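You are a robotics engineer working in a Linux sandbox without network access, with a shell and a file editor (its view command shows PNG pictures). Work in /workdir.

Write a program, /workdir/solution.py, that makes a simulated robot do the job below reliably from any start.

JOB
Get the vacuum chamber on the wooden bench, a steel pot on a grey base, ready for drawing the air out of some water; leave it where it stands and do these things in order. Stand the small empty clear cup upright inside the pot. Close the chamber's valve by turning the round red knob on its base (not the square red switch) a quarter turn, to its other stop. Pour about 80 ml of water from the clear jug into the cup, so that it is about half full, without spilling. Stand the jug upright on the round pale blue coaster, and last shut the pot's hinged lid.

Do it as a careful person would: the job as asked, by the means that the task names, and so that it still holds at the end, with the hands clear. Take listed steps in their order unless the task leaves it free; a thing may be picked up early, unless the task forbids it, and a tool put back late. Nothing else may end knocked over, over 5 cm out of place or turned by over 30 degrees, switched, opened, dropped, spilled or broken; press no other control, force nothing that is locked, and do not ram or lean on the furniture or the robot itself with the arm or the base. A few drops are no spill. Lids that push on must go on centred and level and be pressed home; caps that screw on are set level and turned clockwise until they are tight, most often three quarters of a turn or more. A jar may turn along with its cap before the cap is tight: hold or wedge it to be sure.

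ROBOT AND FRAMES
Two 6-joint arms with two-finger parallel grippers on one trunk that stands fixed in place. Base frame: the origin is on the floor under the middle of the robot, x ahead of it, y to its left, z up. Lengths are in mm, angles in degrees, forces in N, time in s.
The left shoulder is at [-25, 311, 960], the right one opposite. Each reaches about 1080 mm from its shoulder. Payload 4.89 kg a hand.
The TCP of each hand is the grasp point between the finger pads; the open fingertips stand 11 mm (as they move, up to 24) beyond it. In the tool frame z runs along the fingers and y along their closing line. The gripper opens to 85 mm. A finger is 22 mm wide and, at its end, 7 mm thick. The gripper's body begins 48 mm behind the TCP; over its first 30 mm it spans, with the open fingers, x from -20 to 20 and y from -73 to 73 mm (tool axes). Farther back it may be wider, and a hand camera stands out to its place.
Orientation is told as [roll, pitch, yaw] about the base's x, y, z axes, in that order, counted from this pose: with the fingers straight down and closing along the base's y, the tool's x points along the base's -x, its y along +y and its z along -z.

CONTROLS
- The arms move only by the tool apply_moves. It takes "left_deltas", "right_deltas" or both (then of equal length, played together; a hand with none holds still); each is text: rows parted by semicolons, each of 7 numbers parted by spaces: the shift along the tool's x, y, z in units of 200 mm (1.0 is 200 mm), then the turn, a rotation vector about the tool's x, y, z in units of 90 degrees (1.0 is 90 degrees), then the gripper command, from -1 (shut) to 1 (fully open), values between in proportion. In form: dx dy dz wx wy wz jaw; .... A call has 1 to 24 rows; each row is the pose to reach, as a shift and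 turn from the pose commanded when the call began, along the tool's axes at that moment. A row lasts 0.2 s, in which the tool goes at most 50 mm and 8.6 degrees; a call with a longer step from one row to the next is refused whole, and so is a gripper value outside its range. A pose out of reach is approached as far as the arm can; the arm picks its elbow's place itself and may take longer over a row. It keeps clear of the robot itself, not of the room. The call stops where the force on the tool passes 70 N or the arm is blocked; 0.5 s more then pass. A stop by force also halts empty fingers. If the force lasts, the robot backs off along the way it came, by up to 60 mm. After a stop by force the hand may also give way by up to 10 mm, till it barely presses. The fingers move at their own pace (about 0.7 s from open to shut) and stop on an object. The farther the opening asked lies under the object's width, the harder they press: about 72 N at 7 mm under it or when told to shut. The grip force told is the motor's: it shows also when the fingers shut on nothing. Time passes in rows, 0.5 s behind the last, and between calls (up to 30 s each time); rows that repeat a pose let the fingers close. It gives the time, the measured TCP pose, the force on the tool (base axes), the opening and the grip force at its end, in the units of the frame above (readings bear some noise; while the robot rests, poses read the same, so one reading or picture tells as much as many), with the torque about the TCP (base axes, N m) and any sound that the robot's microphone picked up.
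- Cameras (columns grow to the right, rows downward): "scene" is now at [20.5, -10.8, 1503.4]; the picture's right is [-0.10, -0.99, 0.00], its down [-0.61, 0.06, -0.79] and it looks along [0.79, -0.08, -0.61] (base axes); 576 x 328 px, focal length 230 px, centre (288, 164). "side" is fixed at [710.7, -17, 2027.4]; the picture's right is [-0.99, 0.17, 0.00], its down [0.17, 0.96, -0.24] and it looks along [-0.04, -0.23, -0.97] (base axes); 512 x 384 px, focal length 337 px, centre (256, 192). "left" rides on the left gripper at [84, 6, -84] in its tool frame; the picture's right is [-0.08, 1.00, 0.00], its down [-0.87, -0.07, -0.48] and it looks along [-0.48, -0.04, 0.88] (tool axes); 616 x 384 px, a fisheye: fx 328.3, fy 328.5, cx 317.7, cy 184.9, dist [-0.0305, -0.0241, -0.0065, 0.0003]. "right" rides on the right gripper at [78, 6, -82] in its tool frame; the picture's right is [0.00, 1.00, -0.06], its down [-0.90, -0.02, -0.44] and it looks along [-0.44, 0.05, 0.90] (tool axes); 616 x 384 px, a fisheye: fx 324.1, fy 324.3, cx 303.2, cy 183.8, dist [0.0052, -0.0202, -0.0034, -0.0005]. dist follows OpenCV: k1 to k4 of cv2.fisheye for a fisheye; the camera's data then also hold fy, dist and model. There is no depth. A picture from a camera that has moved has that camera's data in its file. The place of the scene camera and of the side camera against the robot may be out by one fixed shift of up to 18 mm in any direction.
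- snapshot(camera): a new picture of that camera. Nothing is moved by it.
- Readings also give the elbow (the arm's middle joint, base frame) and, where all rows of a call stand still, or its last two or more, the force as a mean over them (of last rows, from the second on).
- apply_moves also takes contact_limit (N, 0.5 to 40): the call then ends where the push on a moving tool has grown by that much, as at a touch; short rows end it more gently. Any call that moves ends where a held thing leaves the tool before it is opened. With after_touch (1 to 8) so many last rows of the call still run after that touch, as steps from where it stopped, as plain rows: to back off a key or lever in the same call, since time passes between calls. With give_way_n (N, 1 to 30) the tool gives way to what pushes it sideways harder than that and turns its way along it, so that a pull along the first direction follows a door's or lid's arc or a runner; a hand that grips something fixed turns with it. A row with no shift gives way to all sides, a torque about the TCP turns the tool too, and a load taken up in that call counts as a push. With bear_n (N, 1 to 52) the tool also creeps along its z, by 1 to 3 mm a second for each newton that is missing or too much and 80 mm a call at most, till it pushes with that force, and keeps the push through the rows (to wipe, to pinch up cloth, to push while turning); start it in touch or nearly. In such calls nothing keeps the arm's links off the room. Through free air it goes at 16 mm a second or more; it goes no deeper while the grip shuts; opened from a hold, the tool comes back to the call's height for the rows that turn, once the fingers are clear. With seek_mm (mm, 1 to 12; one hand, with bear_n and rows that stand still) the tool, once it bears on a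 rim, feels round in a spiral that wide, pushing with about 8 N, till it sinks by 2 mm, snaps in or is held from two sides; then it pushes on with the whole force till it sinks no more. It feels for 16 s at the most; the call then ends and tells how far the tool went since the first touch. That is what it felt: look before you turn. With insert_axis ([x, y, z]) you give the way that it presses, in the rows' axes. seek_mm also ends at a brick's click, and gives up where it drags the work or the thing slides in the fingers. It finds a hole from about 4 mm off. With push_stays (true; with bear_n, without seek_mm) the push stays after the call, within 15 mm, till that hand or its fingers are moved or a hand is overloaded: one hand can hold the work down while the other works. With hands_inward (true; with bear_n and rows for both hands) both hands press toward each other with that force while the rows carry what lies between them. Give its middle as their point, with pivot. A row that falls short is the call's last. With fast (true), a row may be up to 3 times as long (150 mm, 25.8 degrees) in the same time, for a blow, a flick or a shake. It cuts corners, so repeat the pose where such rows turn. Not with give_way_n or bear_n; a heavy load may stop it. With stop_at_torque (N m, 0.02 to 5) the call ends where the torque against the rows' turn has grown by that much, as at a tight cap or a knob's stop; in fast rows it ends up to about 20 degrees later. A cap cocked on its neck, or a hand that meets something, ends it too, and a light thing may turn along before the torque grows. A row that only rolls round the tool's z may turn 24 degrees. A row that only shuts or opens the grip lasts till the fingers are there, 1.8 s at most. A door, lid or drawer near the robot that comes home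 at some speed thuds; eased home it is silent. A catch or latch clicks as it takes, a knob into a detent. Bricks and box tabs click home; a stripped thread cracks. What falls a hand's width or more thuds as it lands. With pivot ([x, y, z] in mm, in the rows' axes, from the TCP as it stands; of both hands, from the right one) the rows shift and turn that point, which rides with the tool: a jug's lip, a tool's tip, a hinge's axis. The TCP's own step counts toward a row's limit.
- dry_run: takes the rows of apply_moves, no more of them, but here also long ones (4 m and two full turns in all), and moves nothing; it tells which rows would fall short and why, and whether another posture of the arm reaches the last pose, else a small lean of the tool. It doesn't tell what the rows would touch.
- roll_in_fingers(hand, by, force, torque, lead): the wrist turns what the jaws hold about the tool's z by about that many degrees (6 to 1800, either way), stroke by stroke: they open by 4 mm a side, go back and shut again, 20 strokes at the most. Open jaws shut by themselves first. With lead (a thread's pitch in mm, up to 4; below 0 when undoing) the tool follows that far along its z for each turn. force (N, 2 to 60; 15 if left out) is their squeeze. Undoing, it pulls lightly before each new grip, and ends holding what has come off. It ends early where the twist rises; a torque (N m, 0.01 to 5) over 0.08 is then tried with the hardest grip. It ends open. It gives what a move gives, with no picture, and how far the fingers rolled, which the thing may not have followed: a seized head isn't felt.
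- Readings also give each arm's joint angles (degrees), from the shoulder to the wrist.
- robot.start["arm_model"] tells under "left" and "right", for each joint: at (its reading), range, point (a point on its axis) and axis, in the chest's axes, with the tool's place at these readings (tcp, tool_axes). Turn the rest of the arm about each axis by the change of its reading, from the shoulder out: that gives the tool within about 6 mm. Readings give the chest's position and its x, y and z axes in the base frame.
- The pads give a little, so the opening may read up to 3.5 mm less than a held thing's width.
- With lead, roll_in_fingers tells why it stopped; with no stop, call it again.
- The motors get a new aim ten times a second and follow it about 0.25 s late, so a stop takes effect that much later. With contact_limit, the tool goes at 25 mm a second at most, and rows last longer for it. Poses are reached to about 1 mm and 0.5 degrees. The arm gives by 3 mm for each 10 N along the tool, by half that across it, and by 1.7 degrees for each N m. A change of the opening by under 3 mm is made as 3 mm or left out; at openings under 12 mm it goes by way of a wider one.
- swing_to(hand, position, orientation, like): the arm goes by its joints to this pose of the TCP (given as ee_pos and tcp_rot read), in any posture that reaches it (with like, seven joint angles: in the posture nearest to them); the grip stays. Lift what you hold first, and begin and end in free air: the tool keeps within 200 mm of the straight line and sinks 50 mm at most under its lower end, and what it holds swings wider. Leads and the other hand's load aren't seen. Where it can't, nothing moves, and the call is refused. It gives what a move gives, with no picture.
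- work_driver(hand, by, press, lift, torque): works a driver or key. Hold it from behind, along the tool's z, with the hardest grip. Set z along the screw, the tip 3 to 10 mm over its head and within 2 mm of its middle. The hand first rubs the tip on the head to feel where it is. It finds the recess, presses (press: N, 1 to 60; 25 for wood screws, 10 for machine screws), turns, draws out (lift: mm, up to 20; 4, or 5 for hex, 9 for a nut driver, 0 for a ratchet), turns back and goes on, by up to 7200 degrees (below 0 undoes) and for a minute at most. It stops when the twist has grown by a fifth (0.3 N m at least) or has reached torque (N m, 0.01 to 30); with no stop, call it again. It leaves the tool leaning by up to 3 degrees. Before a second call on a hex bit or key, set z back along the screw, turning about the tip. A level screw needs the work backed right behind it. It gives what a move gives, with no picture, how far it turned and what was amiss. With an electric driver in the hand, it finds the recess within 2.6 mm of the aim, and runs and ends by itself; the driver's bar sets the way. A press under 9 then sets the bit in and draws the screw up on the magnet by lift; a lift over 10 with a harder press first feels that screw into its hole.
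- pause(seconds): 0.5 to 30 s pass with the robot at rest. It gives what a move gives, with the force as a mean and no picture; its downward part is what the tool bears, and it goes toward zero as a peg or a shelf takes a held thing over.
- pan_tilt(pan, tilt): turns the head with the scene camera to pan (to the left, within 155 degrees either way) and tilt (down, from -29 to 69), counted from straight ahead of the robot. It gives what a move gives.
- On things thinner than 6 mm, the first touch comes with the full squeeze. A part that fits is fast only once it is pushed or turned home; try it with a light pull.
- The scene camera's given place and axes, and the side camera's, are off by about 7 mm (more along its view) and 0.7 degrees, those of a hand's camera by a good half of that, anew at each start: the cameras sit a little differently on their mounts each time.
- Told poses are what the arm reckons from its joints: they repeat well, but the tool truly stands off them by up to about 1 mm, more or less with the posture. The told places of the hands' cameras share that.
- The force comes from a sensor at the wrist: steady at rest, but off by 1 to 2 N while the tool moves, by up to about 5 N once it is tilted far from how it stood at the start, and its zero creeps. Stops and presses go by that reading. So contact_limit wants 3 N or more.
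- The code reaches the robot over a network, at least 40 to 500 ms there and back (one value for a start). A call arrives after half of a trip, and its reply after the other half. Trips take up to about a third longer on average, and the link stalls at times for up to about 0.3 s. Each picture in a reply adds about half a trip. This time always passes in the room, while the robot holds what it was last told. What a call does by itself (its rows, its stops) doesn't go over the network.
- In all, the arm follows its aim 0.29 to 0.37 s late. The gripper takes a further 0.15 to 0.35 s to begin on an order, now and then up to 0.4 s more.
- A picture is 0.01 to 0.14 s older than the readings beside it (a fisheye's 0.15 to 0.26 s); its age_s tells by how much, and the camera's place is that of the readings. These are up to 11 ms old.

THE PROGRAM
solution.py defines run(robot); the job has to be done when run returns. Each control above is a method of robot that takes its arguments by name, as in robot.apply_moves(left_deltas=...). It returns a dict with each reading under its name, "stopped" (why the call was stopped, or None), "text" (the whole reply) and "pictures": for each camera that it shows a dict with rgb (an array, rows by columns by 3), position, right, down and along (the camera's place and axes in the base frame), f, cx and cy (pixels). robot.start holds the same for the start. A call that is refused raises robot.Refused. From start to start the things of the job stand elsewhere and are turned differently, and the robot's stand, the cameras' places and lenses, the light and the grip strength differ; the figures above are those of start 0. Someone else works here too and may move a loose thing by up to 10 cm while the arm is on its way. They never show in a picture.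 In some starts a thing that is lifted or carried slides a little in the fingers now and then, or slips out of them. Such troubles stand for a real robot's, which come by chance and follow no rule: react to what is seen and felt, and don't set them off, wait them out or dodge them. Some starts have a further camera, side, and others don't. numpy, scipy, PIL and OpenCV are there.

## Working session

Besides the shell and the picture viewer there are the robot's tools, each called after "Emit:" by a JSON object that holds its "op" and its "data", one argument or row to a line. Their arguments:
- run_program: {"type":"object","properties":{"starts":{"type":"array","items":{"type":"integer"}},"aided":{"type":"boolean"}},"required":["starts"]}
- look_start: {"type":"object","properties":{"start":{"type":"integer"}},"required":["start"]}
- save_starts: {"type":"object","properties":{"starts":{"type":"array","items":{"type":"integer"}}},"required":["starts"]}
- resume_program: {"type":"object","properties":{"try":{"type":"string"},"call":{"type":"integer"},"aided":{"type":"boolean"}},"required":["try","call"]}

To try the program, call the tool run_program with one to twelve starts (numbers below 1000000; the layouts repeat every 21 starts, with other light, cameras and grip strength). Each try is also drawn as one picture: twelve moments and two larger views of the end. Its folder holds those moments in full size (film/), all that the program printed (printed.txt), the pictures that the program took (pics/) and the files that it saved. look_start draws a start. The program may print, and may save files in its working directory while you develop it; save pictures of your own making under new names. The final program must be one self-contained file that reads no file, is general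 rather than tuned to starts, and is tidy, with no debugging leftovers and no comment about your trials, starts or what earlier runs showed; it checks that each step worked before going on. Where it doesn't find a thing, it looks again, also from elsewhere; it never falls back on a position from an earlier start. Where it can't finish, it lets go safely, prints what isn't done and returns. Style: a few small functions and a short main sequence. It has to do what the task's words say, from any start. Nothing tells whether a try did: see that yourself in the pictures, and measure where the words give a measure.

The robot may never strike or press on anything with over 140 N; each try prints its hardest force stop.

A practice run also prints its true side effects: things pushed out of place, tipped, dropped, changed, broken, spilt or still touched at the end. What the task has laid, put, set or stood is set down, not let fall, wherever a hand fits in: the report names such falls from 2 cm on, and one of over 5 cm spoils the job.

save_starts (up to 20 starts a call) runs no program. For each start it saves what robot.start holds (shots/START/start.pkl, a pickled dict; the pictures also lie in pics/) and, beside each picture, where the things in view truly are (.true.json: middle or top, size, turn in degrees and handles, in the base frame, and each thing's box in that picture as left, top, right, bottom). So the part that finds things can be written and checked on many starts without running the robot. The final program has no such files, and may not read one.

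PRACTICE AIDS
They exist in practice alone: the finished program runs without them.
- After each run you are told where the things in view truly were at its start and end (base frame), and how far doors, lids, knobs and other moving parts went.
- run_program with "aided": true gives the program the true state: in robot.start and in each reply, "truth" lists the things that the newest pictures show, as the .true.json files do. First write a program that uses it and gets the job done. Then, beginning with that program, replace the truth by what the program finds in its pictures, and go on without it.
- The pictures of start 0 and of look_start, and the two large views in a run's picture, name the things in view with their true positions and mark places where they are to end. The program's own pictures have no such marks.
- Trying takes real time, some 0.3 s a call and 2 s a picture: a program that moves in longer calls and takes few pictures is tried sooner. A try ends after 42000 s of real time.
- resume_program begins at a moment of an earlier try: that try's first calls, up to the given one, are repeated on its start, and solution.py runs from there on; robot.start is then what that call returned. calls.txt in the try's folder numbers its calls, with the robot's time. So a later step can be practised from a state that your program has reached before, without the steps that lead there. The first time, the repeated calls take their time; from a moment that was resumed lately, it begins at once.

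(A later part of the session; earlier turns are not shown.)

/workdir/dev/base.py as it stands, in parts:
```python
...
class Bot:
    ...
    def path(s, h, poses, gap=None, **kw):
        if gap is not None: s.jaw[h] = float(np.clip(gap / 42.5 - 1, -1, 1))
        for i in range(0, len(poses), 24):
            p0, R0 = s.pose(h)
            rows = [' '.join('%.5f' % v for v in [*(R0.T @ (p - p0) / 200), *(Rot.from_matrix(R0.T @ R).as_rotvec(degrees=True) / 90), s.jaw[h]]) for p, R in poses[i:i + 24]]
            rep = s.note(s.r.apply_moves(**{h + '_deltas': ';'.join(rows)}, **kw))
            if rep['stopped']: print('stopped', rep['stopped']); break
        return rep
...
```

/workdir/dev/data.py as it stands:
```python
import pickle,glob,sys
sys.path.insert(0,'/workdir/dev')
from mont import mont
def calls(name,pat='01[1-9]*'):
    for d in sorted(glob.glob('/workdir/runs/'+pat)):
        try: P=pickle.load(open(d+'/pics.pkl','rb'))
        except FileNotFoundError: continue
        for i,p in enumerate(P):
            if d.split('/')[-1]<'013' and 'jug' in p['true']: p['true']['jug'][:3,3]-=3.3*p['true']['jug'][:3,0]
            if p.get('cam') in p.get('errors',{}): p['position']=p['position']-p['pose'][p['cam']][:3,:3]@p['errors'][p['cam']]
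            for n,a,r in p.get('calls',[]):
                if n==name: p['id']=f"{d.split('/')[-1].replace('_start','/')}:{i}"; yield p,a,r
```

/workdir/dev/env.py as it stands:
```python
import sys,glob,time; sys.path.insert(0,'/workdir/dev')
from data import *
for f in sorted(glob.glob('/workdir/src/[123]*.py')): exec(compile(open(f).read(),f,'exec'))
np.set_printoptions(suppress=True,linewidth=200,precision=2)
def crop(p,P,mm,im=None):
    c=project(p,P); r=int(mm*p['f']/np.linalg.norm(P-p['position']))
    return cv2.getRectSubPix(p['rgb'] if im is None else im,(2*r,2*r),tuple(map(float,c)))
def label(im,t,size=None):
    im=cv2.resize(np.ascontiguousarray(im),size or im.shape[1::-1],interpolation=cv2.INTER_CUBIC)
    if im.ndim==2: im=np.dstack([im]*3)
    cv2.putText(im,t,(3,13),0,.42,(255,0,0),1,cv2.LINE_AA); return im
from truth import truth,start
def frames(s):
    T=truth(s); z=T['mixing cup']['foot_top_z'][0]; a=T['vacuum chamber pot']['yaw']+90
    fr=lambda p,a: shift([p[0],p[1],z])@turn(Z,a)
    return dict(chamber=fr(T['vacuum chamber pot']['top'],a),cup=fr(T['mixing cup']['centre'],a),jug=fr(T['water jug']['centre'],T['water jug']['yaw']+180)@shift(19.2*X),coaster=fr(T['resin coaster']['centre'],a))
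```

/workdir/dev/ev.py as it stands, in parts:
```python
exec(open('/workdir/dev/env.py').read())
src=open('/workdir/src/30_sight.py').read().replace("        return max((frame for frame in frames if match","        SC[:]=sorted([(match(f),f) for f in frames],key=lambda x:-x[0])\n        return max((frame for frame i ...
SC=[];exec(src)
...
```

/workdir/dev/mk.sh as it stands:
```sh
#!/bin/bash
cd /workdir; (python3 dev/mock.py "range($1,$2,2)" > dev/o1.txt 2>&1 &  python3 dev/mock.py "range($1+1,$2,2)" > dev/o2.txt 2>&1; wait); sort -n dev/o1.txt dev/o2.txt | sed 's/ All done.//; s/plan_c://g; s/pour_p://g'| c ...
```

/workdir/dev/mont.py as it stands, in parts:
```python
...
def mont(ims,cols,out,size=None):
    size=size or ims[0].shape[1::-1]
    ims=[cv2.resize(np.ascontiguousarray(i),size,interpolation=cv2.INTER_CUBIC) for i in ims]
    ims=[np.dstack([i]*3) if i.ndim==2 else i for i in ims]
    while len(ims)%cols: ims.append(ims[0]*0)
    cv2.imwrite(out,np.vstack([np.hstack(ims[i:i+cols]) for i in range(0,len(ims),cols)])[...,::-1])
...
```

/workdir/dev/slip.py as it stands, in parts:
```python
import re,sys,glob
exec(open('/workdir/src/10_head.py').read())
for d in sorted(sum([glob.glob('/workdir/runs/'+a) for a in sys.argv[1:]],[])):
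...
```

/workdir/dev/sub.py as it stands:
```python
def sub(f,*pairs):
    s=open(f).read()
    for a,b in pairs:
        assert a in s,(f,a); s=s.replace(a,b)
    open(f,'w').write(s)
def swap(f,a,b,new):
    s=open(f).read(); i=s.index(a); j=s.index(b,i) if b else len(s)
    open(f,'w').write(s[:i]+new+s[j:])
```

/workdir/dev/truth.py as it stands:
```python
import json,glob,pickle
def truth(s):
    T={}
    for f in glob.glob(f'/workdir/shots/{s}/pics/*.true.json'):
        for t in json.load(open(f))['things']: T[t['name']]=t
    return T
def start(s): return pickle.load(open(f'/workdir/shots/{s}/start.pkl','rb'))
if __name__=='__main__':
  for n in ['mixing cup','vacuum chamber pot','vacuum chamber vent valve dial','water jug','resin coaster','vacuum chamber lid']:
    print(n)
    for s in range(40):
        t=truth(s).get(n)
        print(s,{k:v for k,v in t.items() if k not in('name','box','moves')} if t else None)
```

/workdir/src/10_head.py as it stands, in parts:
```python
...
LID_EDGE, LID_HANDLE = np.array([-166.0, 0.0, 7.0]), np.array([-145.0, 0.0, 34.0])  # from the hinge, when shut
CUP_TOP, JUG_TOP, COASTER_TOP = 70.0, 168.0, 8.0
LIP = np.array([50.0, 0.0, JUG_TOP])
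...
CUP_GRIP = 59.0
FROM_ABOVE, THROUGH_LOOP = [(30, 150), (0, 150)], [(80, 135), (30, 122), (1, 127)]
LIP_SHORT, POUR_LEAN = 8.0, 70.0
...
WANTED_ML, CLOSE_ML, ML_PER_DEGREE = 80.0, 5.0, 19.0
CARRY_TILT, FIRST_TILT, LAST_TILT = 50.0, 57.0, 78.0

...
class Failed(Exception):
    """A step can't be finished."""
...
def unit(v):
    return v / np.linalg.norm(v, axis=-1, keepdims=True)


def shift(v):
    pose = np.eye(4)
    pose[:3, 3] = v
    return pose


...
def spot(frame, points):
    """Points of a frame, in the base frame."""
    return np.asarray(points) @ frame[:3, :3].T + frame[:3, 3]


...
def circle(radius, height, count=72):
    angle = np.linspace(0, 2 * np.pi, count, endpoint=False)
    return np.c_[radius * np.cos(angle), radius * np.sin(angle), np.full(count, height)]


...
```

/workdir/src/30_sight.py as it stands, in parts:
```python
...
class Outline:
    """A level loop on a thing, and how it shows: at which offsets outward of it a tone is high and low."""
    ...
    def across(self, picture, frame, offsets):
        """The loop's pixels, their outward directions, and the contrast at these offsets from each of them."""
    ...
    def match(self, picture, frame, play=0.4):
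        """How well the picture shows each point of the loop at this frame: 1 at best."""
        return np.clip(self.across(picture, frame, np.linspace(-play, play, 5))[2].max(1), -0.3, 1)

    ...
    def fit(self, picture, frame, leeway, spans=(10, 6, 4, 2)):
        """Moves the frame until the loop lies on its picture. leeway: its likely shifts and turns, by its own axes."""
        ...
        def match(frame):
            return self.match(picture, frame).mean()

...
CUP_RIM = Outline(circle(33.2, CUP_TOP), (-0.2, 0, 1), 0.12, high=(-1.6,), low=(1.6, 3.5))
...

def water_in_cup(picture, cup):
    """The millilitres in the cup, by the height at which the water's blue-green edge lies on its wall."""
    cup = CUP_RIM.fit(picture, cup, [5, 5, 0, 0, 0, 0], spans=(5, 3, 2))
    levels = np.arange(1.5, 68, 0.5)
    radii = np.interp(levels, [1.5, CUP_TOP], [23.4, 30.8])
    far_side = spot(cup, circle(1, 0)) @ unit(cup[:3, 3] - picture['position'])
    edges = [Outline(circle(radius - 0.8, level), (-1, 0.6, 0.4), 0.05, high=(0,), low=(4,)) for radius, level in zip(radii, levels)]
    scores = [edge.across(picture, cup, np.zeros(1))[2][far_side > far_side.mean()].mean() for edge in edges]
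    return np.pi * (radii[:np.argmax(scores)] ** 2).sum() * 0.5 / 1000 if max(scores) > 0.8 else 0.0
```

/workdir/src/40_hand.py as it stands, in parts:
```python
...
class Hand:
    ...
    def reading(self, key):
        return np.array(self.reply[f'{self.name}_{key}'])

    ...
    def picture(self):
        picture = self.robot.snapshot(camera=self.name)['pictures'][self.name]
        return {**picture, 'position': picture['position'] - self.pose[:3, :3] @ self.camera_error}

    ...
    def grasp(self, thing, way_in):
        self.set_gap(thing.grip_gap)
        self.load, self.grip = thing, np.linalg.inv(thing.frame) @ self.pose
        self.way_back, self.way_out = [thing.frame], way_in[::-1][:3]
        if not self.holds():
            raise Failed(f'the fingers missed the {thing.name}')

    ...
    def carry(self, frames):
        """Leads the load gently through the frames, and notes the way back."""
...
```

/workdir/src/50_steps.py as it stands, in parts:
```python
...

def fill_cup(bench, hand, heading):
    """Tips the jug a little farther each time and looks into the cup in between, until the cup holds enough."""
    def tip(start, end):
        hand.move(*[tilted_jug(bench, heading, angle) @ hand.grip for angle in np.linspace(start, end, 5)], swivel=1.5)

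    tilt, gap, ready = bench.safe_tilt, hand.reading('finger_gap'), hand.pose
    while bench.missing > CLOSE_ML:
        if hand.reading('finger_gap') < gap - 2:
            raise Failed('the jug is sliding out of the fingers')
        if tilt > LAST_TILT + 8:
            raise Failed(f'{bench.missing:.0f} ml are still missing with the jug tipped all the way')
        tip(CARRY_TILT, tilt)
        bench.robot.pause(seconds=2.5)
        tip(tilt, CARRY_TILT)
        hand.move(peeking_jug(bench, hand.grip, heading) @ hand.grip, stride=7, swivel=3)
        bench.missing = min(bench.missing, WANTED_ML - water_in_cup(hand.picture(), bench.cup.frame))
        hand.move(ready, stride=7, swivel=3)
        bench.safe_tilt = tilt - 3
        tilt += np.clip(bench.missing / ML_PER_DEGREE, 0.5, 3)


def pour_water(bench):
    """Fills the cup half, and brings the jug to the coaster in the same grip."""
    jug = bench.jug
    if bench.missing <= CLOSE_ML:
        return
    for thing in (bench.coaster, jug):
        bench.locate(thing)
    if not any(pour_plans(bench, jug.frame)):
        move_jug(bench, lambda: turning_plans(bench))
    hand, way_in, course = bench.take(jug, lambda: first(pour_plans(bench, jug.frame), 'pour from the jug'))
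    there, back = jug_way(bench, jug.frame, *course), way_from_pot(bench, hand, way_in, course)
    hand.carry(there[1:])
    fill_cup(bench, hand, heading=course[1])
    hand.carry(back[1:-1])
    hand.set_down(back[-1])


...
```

Emit:
{"op": "run_program", "data": {
  "starts": [16,18],
  "aided": true
}}

```text
start 16: the program ran to its end; ended at 68 s after 35 calls; force stops 0; side effects: bench jug is still touched; picture: runs/021_start16/film.png
truly, at the start (base frame, mm): mixing cup middle [516.0, -378.0, 835.0], turned -97.0 degrees; vacuum chamber pot top [597.0, 63.0, 856.0], turned -89.0 degrees; vacuum chamber vent valve dial middle [478.0, -8.0, 825.0], turned to 90.0 degrees (shut 0.0, open 90.0); water jug middle [496.0, 424.0, 884.0], turned 13.0 degrees; resin coaster middle [487.0, 242.0, 804.0], turned -106.0 degrees; vacuum chamber lid middle [691.0, 65.0, 1049.0], turned to 92.3 degrees (shut 0.0, open 95.0)
truly, at the end (base frame, mm): mixing cup middle [516.0, -378.0, 835.0], turned -97.0 degrees; vacuum chamber pot top [597.0, 63.0, 856.0], turned -89.0 degrees; vacuum chamber vent valve dial middle [478.0, -8.0, 825.0], turned to 90.0 degrees (shut 0.0, open 90.0); water jug middle [500.0, 416.0, 884.0], turned 14.0 degrees; resin coaster middle [487.0, 242.0, 804.0], turned -106.0 degrees; vacuum chamber lid middle [691.0, 65.0, 1049.0], turned to 92.3 degrees (shut 0.0, open 95.0); vacuum chamber pump switch middle [474.0, 129.0, 821.0], turned to -0.0 degrees (shut 0.0, open 44.0); switch opener lever middle [774.0, 454.0, 1016.0], turned to 60.0 degrees (shut 60.0, open 0.0); switch opener middle [781.0, 459.0, 867.0], turned -57.0 degrees; keyboard switch middle [763.0, 267.0, 812.0], turned -75.0 degrees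; keyboard switch middle [769.0, 232.0, 812.0], turned -80.0 degrees; vacuum chamber middle [589.0, 62.0, 878.0], turned -89.0 degrees; keyboard switch middle [772.0, 197.0, 812.0], turned -89.0 degrees; switch tray middle [774.0, 197.0, 810.0], turned -81.0 degrees; rechargeable battery middle [792.0, 652.0, 811.0], turned -88.0 degrees; keyboard switch middle [784.0, 125.0, 812.0], turned -88.0 degrees
truly, parts that move: vacuum chamber vent valve dial turns from 0 (shut) to 90 (open) degrees: 90 at the start, 90 to 90 on the way, 90 at the end; vacuum chamber lid turns from 0 (shut) to 95 (open) degrees: 92.3 at the start, 92.3 to 92.3 on the way, 92.3 at the end; switch opener lever turns from 60 (shut) to 0 (open) degrees: 60 at the start, 60 to 60 on the way, 60 at the end; vacuum chamber pump switch turns from 0 (shut) to 44 (open) degrees: -0 at the start, -0 to -0 on the way, -0 at the end

 2 in t0 out 1.4 z 118.8 up 0 yaw 90 F -0,-0 g85.3; 
  up t0 out 2.2 z 121.0 up 0 yaw 90 F 0,-0 g85.3; shut t0 out 3.2 z 121.2 up 0 yaw 90 F -1,-1 g82.9; 
  up t0 out 2.2 z 122.5 up 0 yaw 90 F 0,-0 g85.3; shut t0 out 3.0 z 122.6 up 0 yaw 91 F -1,-0 g82.9; 
  up t0 out 2.1 z 124.2 up 1 yaw 91 F 0,-6 g85.3; shut t1 out 2.8 z 124.6 up 1 yaw 92 F -1,-1 g82.4; 
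 -2 in t0 out -2.2 z 119.0 up 0 yaw 90 F -0,-1 g85.3; 
  up t0 out -2.2 z 120.4 up 0 yaw 90 F 0,-0 g85.3; shut t0 out -1.9 z 120.3 up 0 yaw 90 F -0,1 g82.9; 
  up t1 out -2.0 z 122.9 up 1 yaw 90 F 1,-4 g85.3; shut t1 out -0.2 z 123.2 up 1 yaw 91 F 0,-0 g82.4; 
  deep 2 t0 out 2.0 z 119.6 up 0 yaw 90 F 0,-0 g85.3; 
  deep -1 t0 out -1.3 z 120.7 up 0 yaw 90 F 0,0 g85.3; 
  deep -4 t0 out -2.5 z 119.3 up 0 yaw 90 F -1,1 g85.3; 
  deep -7 t0 out -1.7 z 120.1 up 0 yaw 89 F -1,-0 g85.3; 
  deep -10 t0 out -2.2 z 120.3 up 0 yaw 89 F -2,0 g85.3;

start 18: the program ran to its end; ended at 54 s after 35 calls; force stops 0; side effects: bench jug is still touched; picture: runs/021_start18/film.png
truly, at the start (base frame, mm): mixing cup middle [639.0, -362.0, 842.0], turned 1.0 degrees; vacuum chamber pot top [762.0, 60.0, 862.0], turned -91.0 degrees; vacuum chamber vent valve dial middle [641.0, -6.0, 831.0], turned to 90.0 degrees (shut 0.0, open 90.0); water jug middle [687.0, 431.0, 890.0], turned -125.0 degrees; resin coaster middle [657.0, 225.0, 810.0], turned 101.0 degrees; vacuum chamber lid middle [852.0, 58.0, 1056.0], turned to 89.0 degrees (shut 0.0, open 95.0)
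truly, at the end (base frame, mm): mixing cup middle [639.0, -362.0, 842.0], turned 1.0 degrees; vacuum chamber pot top [762.0, 60.0, 862.0], turned -91.0 degrees; vacuum chamber vent valve dial middle [641.0, -6.0, 831.0], turned to 90.0 degrees (shut 0.0, open 90.0); water jug middle [691.0, 425.0, 892.0], turned -126.0 degrees; resin coaster middle [657.0, 225.0, 810.0], turned 101.0 degrees; vacuum chamber lid middle [852.0, 58.0, 1056.0], turned to 89.0 degrees (shut 0.0, open 95.0); switch opener lever middle [968.0, 425.0, 1022.0], turned to 60.0 degrees (shut 60.0, open 0.0); switch opener middle [977.0, 427.0, 873.0], turned -80.0 degrees; vacuum chamber pump switch middle [643.0, 132.0, 827.0], turned to -0.0 degrees (shut 0.0, open 44.0); switch tray middle [931.0, 194.0, 816.0], turned -93.0 degrees; rechargeable battery middle [986.0, 639.0, 817.0], turned -91.0 degrees; rechargeable battery middle [989.0, 675.0, 817.0], turned -92.0 degrees; battery tray middle [987.0, 675.0, 816.0], turned -91.0 degrees; vacuum chamber middle [754.0, 60.0, 884.0], turned -91.0 degrees; rechargeable battery middle [987.0, 712.0, 817.0], turned -92.0 degrees; lubing brush middle [1099.0, 557.0, 885.0], turned -91.0 degrees
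truly, parts that move: vacuum chamber vent valve dial turns from 0 (shut) to 90 (open) degrees: 90 at the start, 90 to 90 on the way, 90 at the end; vacuum chamber lid turns from 0 (shut) to 95 (open) degrees: 89 at the start, 89 to 89 on the way, 89 at the end; switch opener lever turns from 60 (shut) to 0 (open) degrees: 60 at the start, 60 to 60 on the way, 60 at the end; vacuum chamber pump switch turns from 0 (shut) to 44 (open) degrees: -0 at the start, -0 to -0 on the way, -0 at the end

 2 in t0 out 2.8 z 118.8 up 0 yaw -90 F -0,-1 g85.1; 
  up t0 out 1.7 z 120.8 up 0 yaw -90 F 1,-1 g85.1; shut t0 out 1.8 z 121.0 up 1 yaw -90 F 1,-0 g83.2; 
  up t0 out 2.1 z 122.6 up 0 yaw -90 F -0,-1 g85.1; shut t0 out 2.3 z 122.5 up 1 yaw -90 F -1,0 g82.8; 
  up t0 out 1.7 z 124.4 up 1 yaw -91 F 0,-5 g85.1; shut t1 out 3.3 z 125.0 up 1 yaw -91 F 0,-0 g82.4; 
 -2 in t0 out -1.4 z 118.8 up 0 yaw -90 F 0,1 g85.1; 
  up t0 out -2.4 z 120.8 up 1 yaw -90 F -1,-2 g85.1; shut t0 out -1.9 z 120.9 up 1 yaw -90 F -1,0 g82.8; 
  up t0 out -2.8 z 122.4 up 1 yaw -90 F 0,-4 g85.1; shut t1 out -2.3 z 123.0 up 1 yaw -91 F -1,-0 g82.4; 
  deep 2 t0 out 3.3 z 119.6 up 0 yaw -90 F -0,-1 g85.1; 
  deep -1 t0 out 0.0 z 119.8 up 0 yaw -90 F 1,1 g85.1; 
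  deep -4 t0 out -2.7 z 120.2 up 1 yaw -90 F -2,0 g85.1; 
  deep -7 t2 out -3.7 z 121.2 up 1 yaw -90 F -3,3 g85.1; 
  deep -10 t2 out -3.7 z 120.3 up 2 yaw -88 F -3,5 g85.1;
```

```bash
cd /workdir && cat > dev/t2.py <<'EOF'
"""true tilt minus the tool's tilt while the jug is held"""
from env import *
import re
for d in sorted(sum([glob.glob('/workdir/runs/'+a) for a in sys.argv[1:]],[])):
    out=[]; G={}; tilt=0
    for l in open(d+'/log.txt'):
        m=re.match(r'(\d+) t=(\S+) \S+ (\S+) ([lr]) .*?(\[.*?\]) (\[.*?\]) F\[.*?\] gap (\S+)/(\S+)',l); j=re.search(r'jug=(\(.*?\))',l)
        if j: c,yaw,tilt=eval(j[1])
        if m:
            T=shift(eval(m[5])); T[:3,:3]=Rotation.from_euler('xyz',eval(m[6]),degrees=True).as_matrix()*[-1,1,-1]; gap=m[7]; h=m[4]
            if 'grasp' in m[3]: up=T[2,:3]; out.append(f'\n  [{gap}/{m[8]}]') if 'pour_water>take' in m[3] else 0
        if ' pause ' in l:
            tt=np.degrees(np.arccos(T[2,:3]@up)); q=spot(np.linalg.inv(T),np.array(c,float)); out.append(f'| {tt:.1f}{tilt-tt:+.1f} g{gap} ({q[0]:.0f},{q[2]:.0f})')
        if 'water_in_cup' in l: out.append(f'{float(l.split()[1]):.0f}ml')
    print(d.split('/')[-1],' '.join(out))
EOF
cd dev; python3 t2.py '019*' '020*'
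```

```text
019_start0 
  [83.5/72.0] 0ml | 52.5-0.5 g82.1 (30,21) 0ml | 54.8+1.2 g80.7 (34,25) 0ml | 57.6+1.4 g80.7 (35,24) 0ml | 59.9+1.1 g80.5 (36,30) 0ml | 62.6+0.4 g78.9 (37,34) 0ml | 65.4-0.4 g77.5 (36,38) 0ml | 67.6-0.6 g75.9 (34,43) 21ml | 70.2-0.2 g75.9 (34,43) 58ml | 70.6-0.6 g75.9 (34,43) 66ml | 71.1-0.1 g75.9 (34,43) 69ml | 72.3-0.3 g75.9 (34,43) 87ml
019_start11 
  [84.0/35.4] 0ml | 52.4-0.4 g82.9 (27,18) 0ml | 55.3-0.3 g82.9 (28,19) 0ml | 57.8+0.2 g82.9 (27,19) 0ml | 60.1-0.1 g82.9 (27,19) 0ml | 62.6-2.6 g82.1 (30,21) 0ml | 65.2-3.2 g81.8 (31,24) 0ml | 67.4-2.4 g81.0 (32,24) 0ml | 69.7-1.7 g81.0 (32,24) 52ml | 70.3-2.3 g81.0 (33,24) 73ml | 70.4-2.4 g81.0 (32,25) 76ml
019_start14 
  [84.0/33.1] 0ml | 52.7-0.7 g82.3 (29,22) 0ml | 55.2-2.2 g82.1 (31,24) 0ml | 57.8-2.8 g82.1 (30,24) 0ml | 59.8-2.8 g82.1 (30,24) 0ml | 62.7-2.7 g82.1 (31,25) 0ml | 65.2-3.2 g82.1 (31,25) 0ml | 67.7-2.7 g82.1 (31,24) 12ml | 70.0-3.0 g82.1 (32,24) 46ml | 71.2-0.2 g80.7 (35,28) 105ml
019_start16 
  [83.5/70.4] 0ml | 52.4-2.4 g82.4 (30,21) 0ml | 55.2-2.2 g82.4 (30,21) 0ml | 57.5-1.5 g82.1 (30,21) 0ml | 60.3-2.3 g82.1 (30,21) 0ml | 62.5-1.5 g82.1 (30,22) 0ml | 65.1-2.1 g82.1 (30,21) 0ml | 67.5-1.5 g82.1 (30,21) 0ml | 70.0-2.0 g82.1 (30,21) 62ml | 69.5-1.5 g82.1 (31,21) 63ml | 70.4+0.6 g80.3 (37,24) 112ml
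019_start17 
019_start18 
  [84.1/29.9] 0ml | 52.8+2.2 g80.5 (38,24) 0ml | 55.2+1.8 g80.5 (38,23) 0ml | 57.6+1.4 g80.5 (38,23) 0ml | 60.1+1.9 g80.5 (38,24) 0ml | 62.7+1.3 g79.9 (38,29) 0ml | 65.1+0.9 g79.9 (38,30) 21ml | 67.4+1.6 g79.9 (38,30) 59ml | 67.7-0.7 g77.9 (33,45) 59ml | 69.4-1.4 g77.9 (33,45) 60ml | 70.3-1.3 g77.9 (33,44) 65ml | 71.2-1.2 g77.9 (33,45) 80ml
019_start29 
019_start3 
  [83.9/74.6] 0ml | 52.8+0.2 g83.9 (22,19) 0ml | 54.9+0.1 g83.9 (23,19) 0ml | 57.6+0.4 g83.9 (23,19) 0ml | 59.9+0.1 g83.9 (23,19) 0ml | 62.3-0.3 g83.9 (23,19) 0ml | 65.2-0.2 g83.9 (23,19) 0ml | 67.4+0.6 g83.9 (23,19) 49ml | 68.1-0.1 g83.9 (23,19) 65ml | 68.8+0.2 g83.9 (23,19) 76ml
020_start0 
  [80.0/71.4] | 56.9+0.1 g78.9 (37,33) 0ml | 59.8-0.8 g78.0 (38,36) 0ml 
  [80.5/71.5] | 56.8+2.2 g80.5 (36,30) 0ml | 60.1+1.9 g80.5 (36,29) 0ml | 63.1+1.9 g80.5 (36,29) 0ml | 66.1+0.9 g80.5 (36,29) 50ml | 67.5+1.5 g80.5 (36,29) 80ml
020_start14 
  [78.0/33.1] | 56.8+1.2 g76.8 (36,34)
020_start16 
  [80.0/69.9] | 56.9+0.1 g78.9 (36,32) 0ml | 60.0-0.0 g78.9 (36,32) 0ml | 63.0+0.0 g78.3 (36,32) 0ml | 66.0-0.0 g78.3 (36,32) 38ml 
  [80.0/70.8] | 63.1+0.9 g80.0 (37,31) 38ml
020_start17 
  [80.2/68.0] | 56.9+1.1 g80.2 (36,28) 0ml | 59.9+1.1 g80.2 (37,28) 0ml | 62.8+1.2 g80.2 (36,27) 0ml | 65.7+1.3 g80.2 (37,28) 40ml | 68.4+0.6 g79.9 (36,30) 78ml
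020_start18 
  [80.8/29.7] | 57.1+0.9 g80.8 (36,25) 0ml | 59.9+1.1 g80.8 (36,25) 0ml | 63.0+1.0 g80.8 (36,26) 0ml | 66.0-0.0 g80.5 (37,28) 0ml | 69.0+0.0 g80.5 (37,28) 77ml
020_start29 
  [80.3/78.9] | 56.7+0.3 g80.3 (37,29) 0ml | 59.9+0.1 g80.1 (37,32) 0ml | 62.8+0.2 g80.1 (37,33) 0ml | 66.0+1.0 g80.1 (37,32) 0ml | 69.1+0.9 g80.1 (37,32) 87ml
```

```bash
cd /workdir && python3 - <<'EOF'
import sys; sys.path.insert(0,'dev')
from sub import *
sub('src/10_head.py',("[(80, 135), (30, 122), (1, 127)]","[(80, 132), (-2, 119), (-2, 123.5)]"),("50.0, 57.0, 78.0","50.0, 62.0, 76.0"),
 ("CUP_TOP, JUG_TOP, COASTER_TOP = 70.0, 168.0, 8.0","CUP_TOP, JUG_TOP, COASTER_TOP, JUG_WIDTH = 70.0, 168.0, 8.0, 82.5"))
sub('src/40_hand.py',("way_in[::-1][:3]","way_in[[-2, -3]]"))
sub('src/50_steps.py',("""def fill_cup(bench""",'''def check_jug(hand, play):
    """The fingers come closer together as the round jug gets out toward their tips."""
    if hand.reading('finger_gap') < JUG_WIDTH - play:
        raise Failed('the jug sits too far out in the fingers')


def fill_cup(bench'''),
("""    tilt, gap, ready = bench.safe_tilt, hand.reading('finger_gap'), hand.pose
""","""    tilt, ready = bench.safe_tilt, hand.pose
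"""),
("""        if hand.reading('finger_gap') < gap - 2:
            raise Failed('the jug is sliding out of the fingers')
""","""        check_jug(hand, play=3.5)
"""),
("""    hand.carry(there[1:])
    fill""","""    check_jug(hand, play=1.8)
    hand.carry(there[1:])
    fill"""))
EOF
cat > dev/g2.py <<'EOF'
from env import *
ims=[]
for p,a,r in calls('water_in_cup',sys.argv[1]):
    if len(sys.argv)<3 or p['id'].split('/')[1] in sys.argv[2:]: ims.append(label(crop(p,spot(a[0],40*Z),62),f"{p['id']} {r:.0f}",(250,250)))
mont(ims,6,'/workdir/pics/w.png')
EOF
cd dev; python3 - <<'EOF'
from env import *
print([f"{p['id']} {r:.0f}" for p,a,r in calls('water_in_cup','020*')])
EOF
(timeout 560 ./mk.sh 0 21 > mk1.txt &) ; python3 g2.py '020*'
```

```text
['020/0:21 0', '020/0:22 0', '020/0:30 0', '020/0:31 0', '020/0:32 0', '020/0:33 50', '020/0:34 80', '020/16:21 0', '020/16:22 0', '020/16:23 0', '020/16:24 38', '020/16:31 38', '020/17:25 0', '020/17:26 0', '020/17:27 0', '020/17:28 40', '020/17:29 79', '020/18:25 0', '020/18:26 0', '020/18:27 0', '020/18:28 0', '020/18:29 77', '020/29:25 0', '020/29:26 0', '020/29:27 0', '020/29:28 0', '020/29:29 87']
```

View /workdir/pics/w.png

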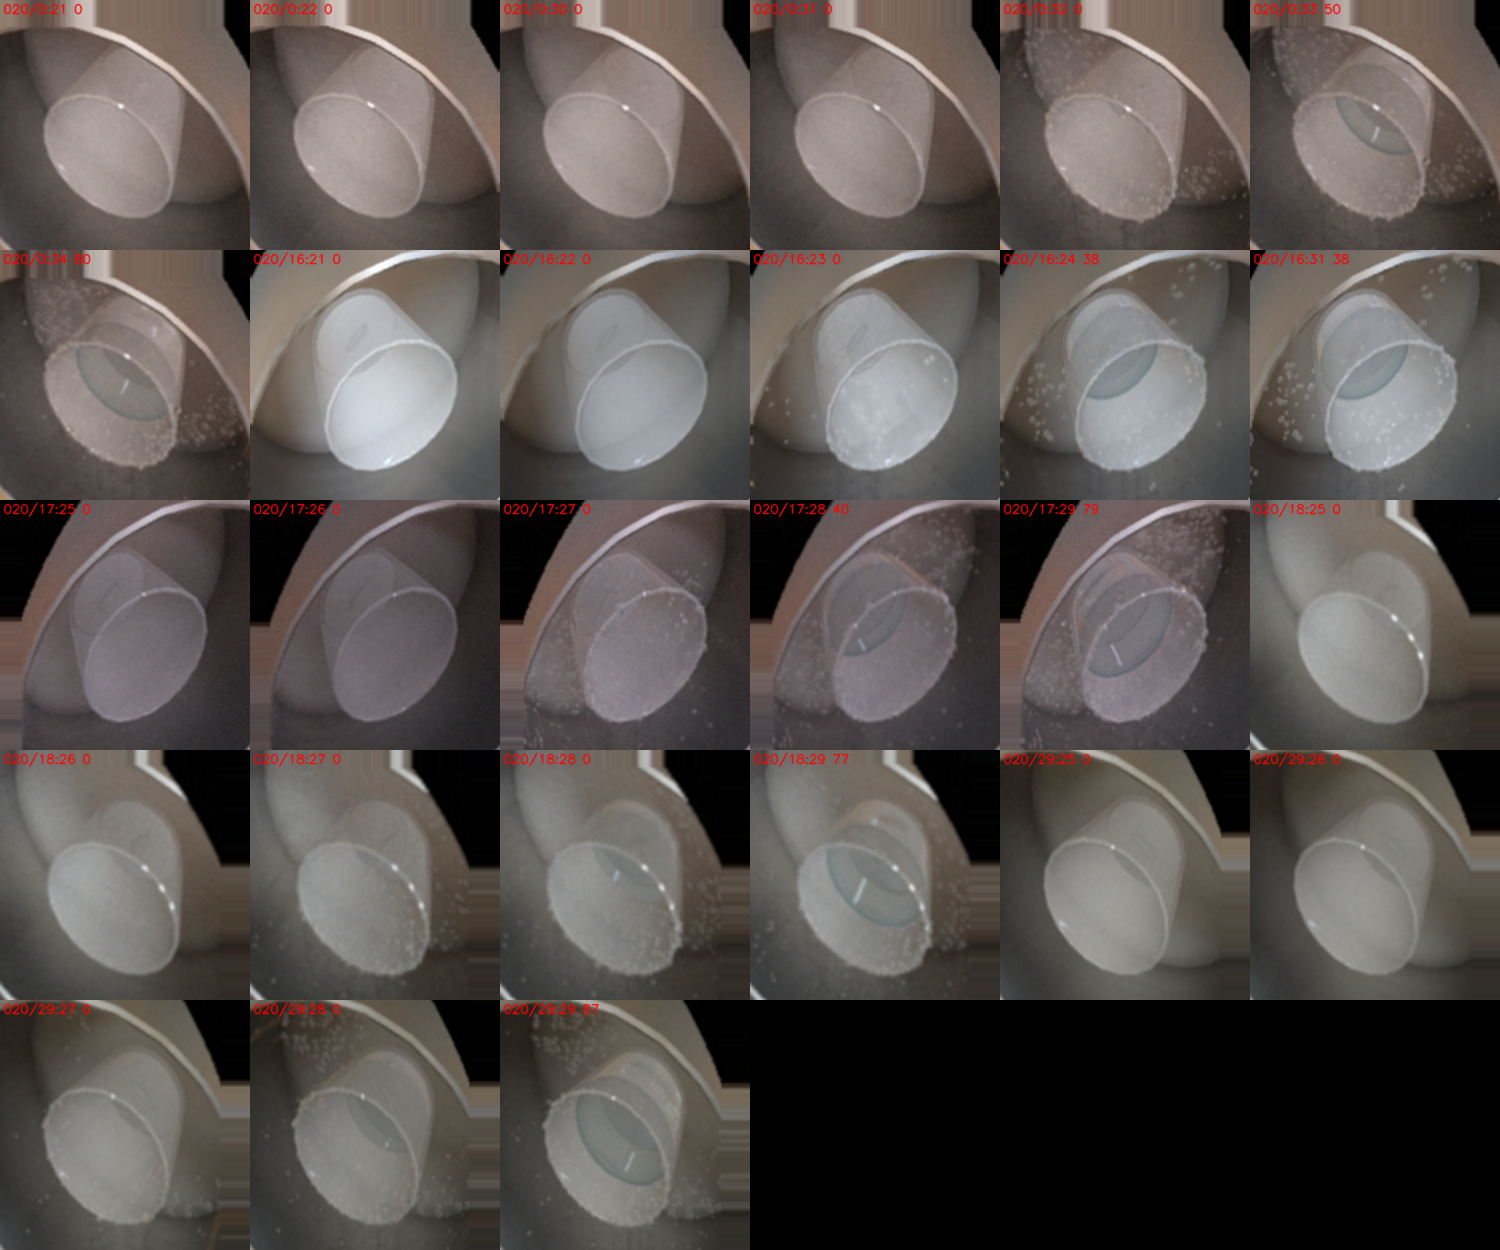

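```bash
cd /workdir/dev && cat > w2.py <<'EOF'
from env import *
def score(picture,cup,cosmin,tone,clear):
    levels = np.arange(1.5, 68, 0.5); radii = np.interp(levels, [1.5, CUP_TOP], [23.4, 30.8])
    far = circle(1, 0) @ cup[:3,:3].T @ unit((cup[:3, 3] - picture['position'])*[1,1,0])
    edges = [Outline(circle(radius - 0.8, level), tone, clear, high=(0,), low=(4,)) for radius, level in zip(radii, levels)]
    s = [edge.across(picture, cup, np.zeros(1))[2][far > cosmin].mean() for edge in edges]
    return np.pi * (radii[:np.argmax(s)] ** 2).sum() * 0.5 / 1000, max(s)
V=[(0,(-1,.6,.4),.05),(.5,(-1,.6,.4),.05),(.7,(-1,.6,.4),.05),(.5,(-1,.5,.3),.05)]
zero=[]
for p,a,r in [c for pat in sys.argv[1:] for c in calls('water_in_cup',pat)]:
    cup=CUP_RIM.fit(p,a[0],[5,5,0,0,0,0],spans=(5,3,2)); R=[score(p,cup,*v) for v in V]
    if r>0 or R[1][1]>.4: print(p['id'],f'{r:.0f}',' '.join(f'{v:.0f}/{s:.2f}' for v,s in R),(cup-a[0])[:2,3].round(1),round(CUP_RIM.match(p,cup).mean(),2))
    else: zero.append([s for v,s in R])
print(len(zero),np.max(zero,0))
EOF
python3 w2.py '019*' '020*'
```

```text
019/0:52 21 21/0.81 21/0.98 20/1.12 21/1.43 [-2.4  1.5] 0.94
019/0:53 58 58/1.03 58/1.10 58/1.08 59/1.70 [-2.   0.6] 0.94
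019/0:54 66 66/1.01 66/1.09 66/1.02 66/1.66 [0.1 0.1] 0.95
019/0:55 69 69/1.11 69/1.13 70/1.07 70/1.68 [-0.8  1.1] 0.94
019/0:56 87 87/1.08 88/1.05 88/0.99 88/1.52 [-0.6  0.5] 0.95
019/11:32 0 21/0.60 21/0.69 21/0.71 22/0.66 [-1.3 -1.2] 0.96
019/11:33 52 52/1.48 52/1.69 52/1.66 52/2.21 [-1.4 -1.6] 0.97
019/11:34 73 73/1.63 73/1.69 73/1.65 73/2.23 [-1.1 -1.2] 0.96
019/11:35 76 76/1.57 76/1.61 76/1.58 76/2.20 [-0.8 -1. ] 0.97
019/14:40 11 11/0.83 11/1.02 11/1.23 11/1.65 [-0.1  0.8] 0.97
019/14:41 46 46/1.08 46/1.32 46/1.29 46/2.02 [0.  1.4] 0.97
019/14:42 105 105/1.27 105/1.25 105/1.26 105/1.91 [0.5 1. ] 0.97
019/16:33 62 62/1.33 62/1.41 62/1.39 62/2.22 [-1.9 -0.2] 0.97
019/16:34 63 63/1.32 65/1.40 65/1.39 63/2.21 [-2.1 -0.5] 0.97
019/16:35 112 112/1.35 112/1.31 112/1.29 112/2.03 [-2.3 -0.4] 0.98
019/18:27 21 21/1.15 21/1.41 20/1.46 21/1.74 [-1.6  2.2] 0.97
019/18:28 59 59/1.25 59/1.28 59/1.23 59/1.78 [-0.9  1.4] 0.97
019/18:29 59 59/1.25 58/1.29 59/1.28 58/1.81 [-1.   1.3] 0.98
019/18:30 60 60/1.23 60/1.28 60/1.26 60/1.80 [-1.1  1.5] 0.97
019/18:31 65 65/1.28 65/1.31 65/1.21 65/1.79 [-1.2  2. ] 0.97
019/18:32 80 80/1.34 81/1.33 81/1.27 80/1.75 [-1.5  0.9] 0.97
019/3:32 0 7/0.45 7/0.45 7/0.49 8/0.68 [-1.8  2.7] 0.99
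019/3:33 49 49/1.25 49/1.43 49/1.41 49/1.99 [-2.3  3. ] 0.99
019/3:34 65 65/1.34 65/1.39 66/1.37 66/1.99 [-2.3  3.7] 0.99
019/3:35 76 76/1.42 76/1.44 76/1.42 76/2.00 [-2.2  4.2] 0.99
020/0:33 50 50/0.98 50/1.17 50/1.07 50/1.74 [-1.6  0.4] 0.93
020/0:34 80 80/1.20 80/1.22 80/1.18 81/1.72 [-2.6  1.2] 0.94
020/16:24 38 38/1.11 38/1.37 38/1.33 38/2.17 [-1.6  0.7] 0.96
020/16:31 38 38/1.08 38/1.36 38/1.34 38/2.10 [-1.3  0.6] 0.97
020/17:28 40 40/1.10 39/1.36 40/1.33 40/1.73 [0.5 0.8] 0.99
020/17:29 79 79/1.32 79/1.32 79/1.29 79/1.75 [0.6 0.5] 0.99
020/18:28 0 26/0.48 27/0.58 26/0.53 27/0.57 [-0.1  1.5] 0.95
020/18:29 77 77/1.39 77/1.43 77/1.36 77/1.79 [-0.1  1.8] 0.97
020/29:29 87 87/1.22 87/1.20 87/1.20 87/1.84 [1.5 0.6] 0.95
59 [0.37 0.36 0.37 0.62]
```

```bash
cd /workdir && python3 - <<'EOF'
import sys; sys.path.insert(0,'dev')
from sub import *
swap('src/30_sight.py','def water_in_cup',None,'''def water_in_cup(picture, cup):
    """The millilitres in the cup, by the height at which the water's blue-green edge lies on its far wall."""
    def contrast(radius, level):
        edge = Outline(circle(radius - 0.8, level), (-1, 0.6, 0.4), 0.05, high=(0,), low=(4,))
        return edge.across(picture, cup, np.zeros(1))[2][far_wall].mean()

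    cup = CUP_RIM.fit(picture, cup, [5, 5, 0, 0, 0, 0], spans=(5, 3, 2))
    far_wall = circle(1, 0) @ cup[:3, :3].T @ unit((cup[:3, 3] - picture['position']) * [1, 1, 0]) > 0.5
    levels = np.arange(1.5, 68, 0.5)
    radii = np.interp(levels, [1.5, CUP_TOP], [23.4, 30.8])
    contrasts = list(map(contrast, radii, levels))
    return np.pi * (radii[:np.argmax(contrasts)] ** 2).sum() * 0.5 / 1000 if max(contrasts) > 0.55 else 0.0
''')
sub('src/10_head.py',("50.0, 62.0, 76.0","50.0, 64.0, 76.0"))
sub('src/50_steps.py',("0.5, 3)","0.5, 2.5)"))
EOF
sleep 240; cat dev/mk1.txt
```

```text
0 t 239 cpu 22 (21, '6 clear_hands') late 0 (2.7/18) pour_water: the jug sits too far out in the fingers Not done: pour water, stand jug, shut lid
1 t 240 cpu 23 (52, '10 look') late 0 (2.1/19) pour_water: the jug sits too far out in the fingers Not done: pour water, stand jug, shut lid
2 t 266 cpu 34 (33, '6 look') late 0 (1.9/3) pour_water: the jug sits too far out in the fingers Not done: pour water, stand jug, shut lid
3 t 268 cpu 37 (36, '12 look') late 0.5 (3.5/15) pour_water: the jug sits too far out in the fingers Not done: pour water, stand jug, shut lid
4 t 213 cpu 24 (36, '9 look') late 0.5 (2.8/31) pour_water: the jug sits too far out in the fingers Not done: pour water, stand jug, shut lid
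5 t 224 cpu 27 (41, '1 look') late 0 (3.7/4) pour_water: the jug sits too far out in the fingers Not done: pour water, stand jug, shut lid
6 t 275 cpu 27 (36, '6 look') no views<sight late 0 (3.0/14) pour_water: the jug sits too far out in the fingers Not done: pour water, stand jug, shut lid
7 t 220 cpu 22 (42, '6 look') late 0 (2.1/4) pour_water: the jug sits too far out in the fingers Not done: pour water, stand jug, shut lid
8 t 255 cpu 31 (24, '6 take') late 0.5 (4.2/2) pour_water: the jug sits too far out in the fingers Not done: pour water, stand jug, shut lid
9 t 216 cpu 24 (32, '9 look') late 0 (2.1/9) pour_water: the jug sits too far out in the fingers Not done: pour water, stand jug, shut lid
10 t 267 cpu 30 (34, '9 look') late 1 (3.3/20) pour_water: the jug sits too far out in the fingers Not done: pour water, stand jug, shut lid
11 t 281 cpu 28 (40, '8 look') late 0 (1.9/6) pour_water: the jug sits too far out in the fingers Not done: pour water, stand jug, shut lid
12 t 240 cpu 17 (30, '14 take') late 0.5 (2.7/15) pour_water: the jug sits too far out in the fingers Not done: pour water, stand jug, shut lid
13 t 220 cpu 19 (35, '6 look') late 0 (3.8/4) pour_water: the jug sits too far out in the fingers Not done: pour water, stand jug, shut lid
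14 t 270 cpu 24 (20, '6 take') late 0.5 (4.6/11) no way_from_pot<pour_water pour_water: the jug sits too far out in the fingers Not done: pour water, stand jug, shut lid
15 t 271 cpu 22 (15, '6 look') late 0 (4.1/3) pour_water: the jug sits too far out in the fingers Not done: pour water, stand jug, shut lid
16 t 214 cpu 20 (38, '9 travel') late 0 (3.0/3) pour_water: the jug sits too far out in the fingers Not done: pour water, stand jug, shut lid
17 t 263 cpu 25 (-6, '9 clear_hands') late 0 (6.3/1) pour_water: the jug sits too far out in the fingers Not done: pour water, stand jug, shut lid
18 t 234 cpu 18 (46, '9 look') late 0.5 (2.0/29) pour_water: the jug sits too far out in the fingers Not done: pour water, stand jug, shut lid
19 t 228 cpu 17 (41, '6 look') late 0 (1.6/6) pour_water: the jug sits too far out in the fingers Not done: pour water, stand jug, shut lid
20 t 217 cpu 20 (38, '6 look') late 0 (3.7/2) pour_water: the jug sits too far out in the fingers Not done: pour water, stand jug, shut lid
```

```bash
cd /workdir && sed -i 's/66:80}/66:82.5}/' dev/mock.py && cat src/*.py dev/log.py > solution.py && (nohup sh -c 'dev/mk.sh 21 63 > dev/mk2.txt; dev/mk.sh 100 160 > dev/mk3.txt' >/dev/null 2>&1 &)
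```

```text
(no output)
```

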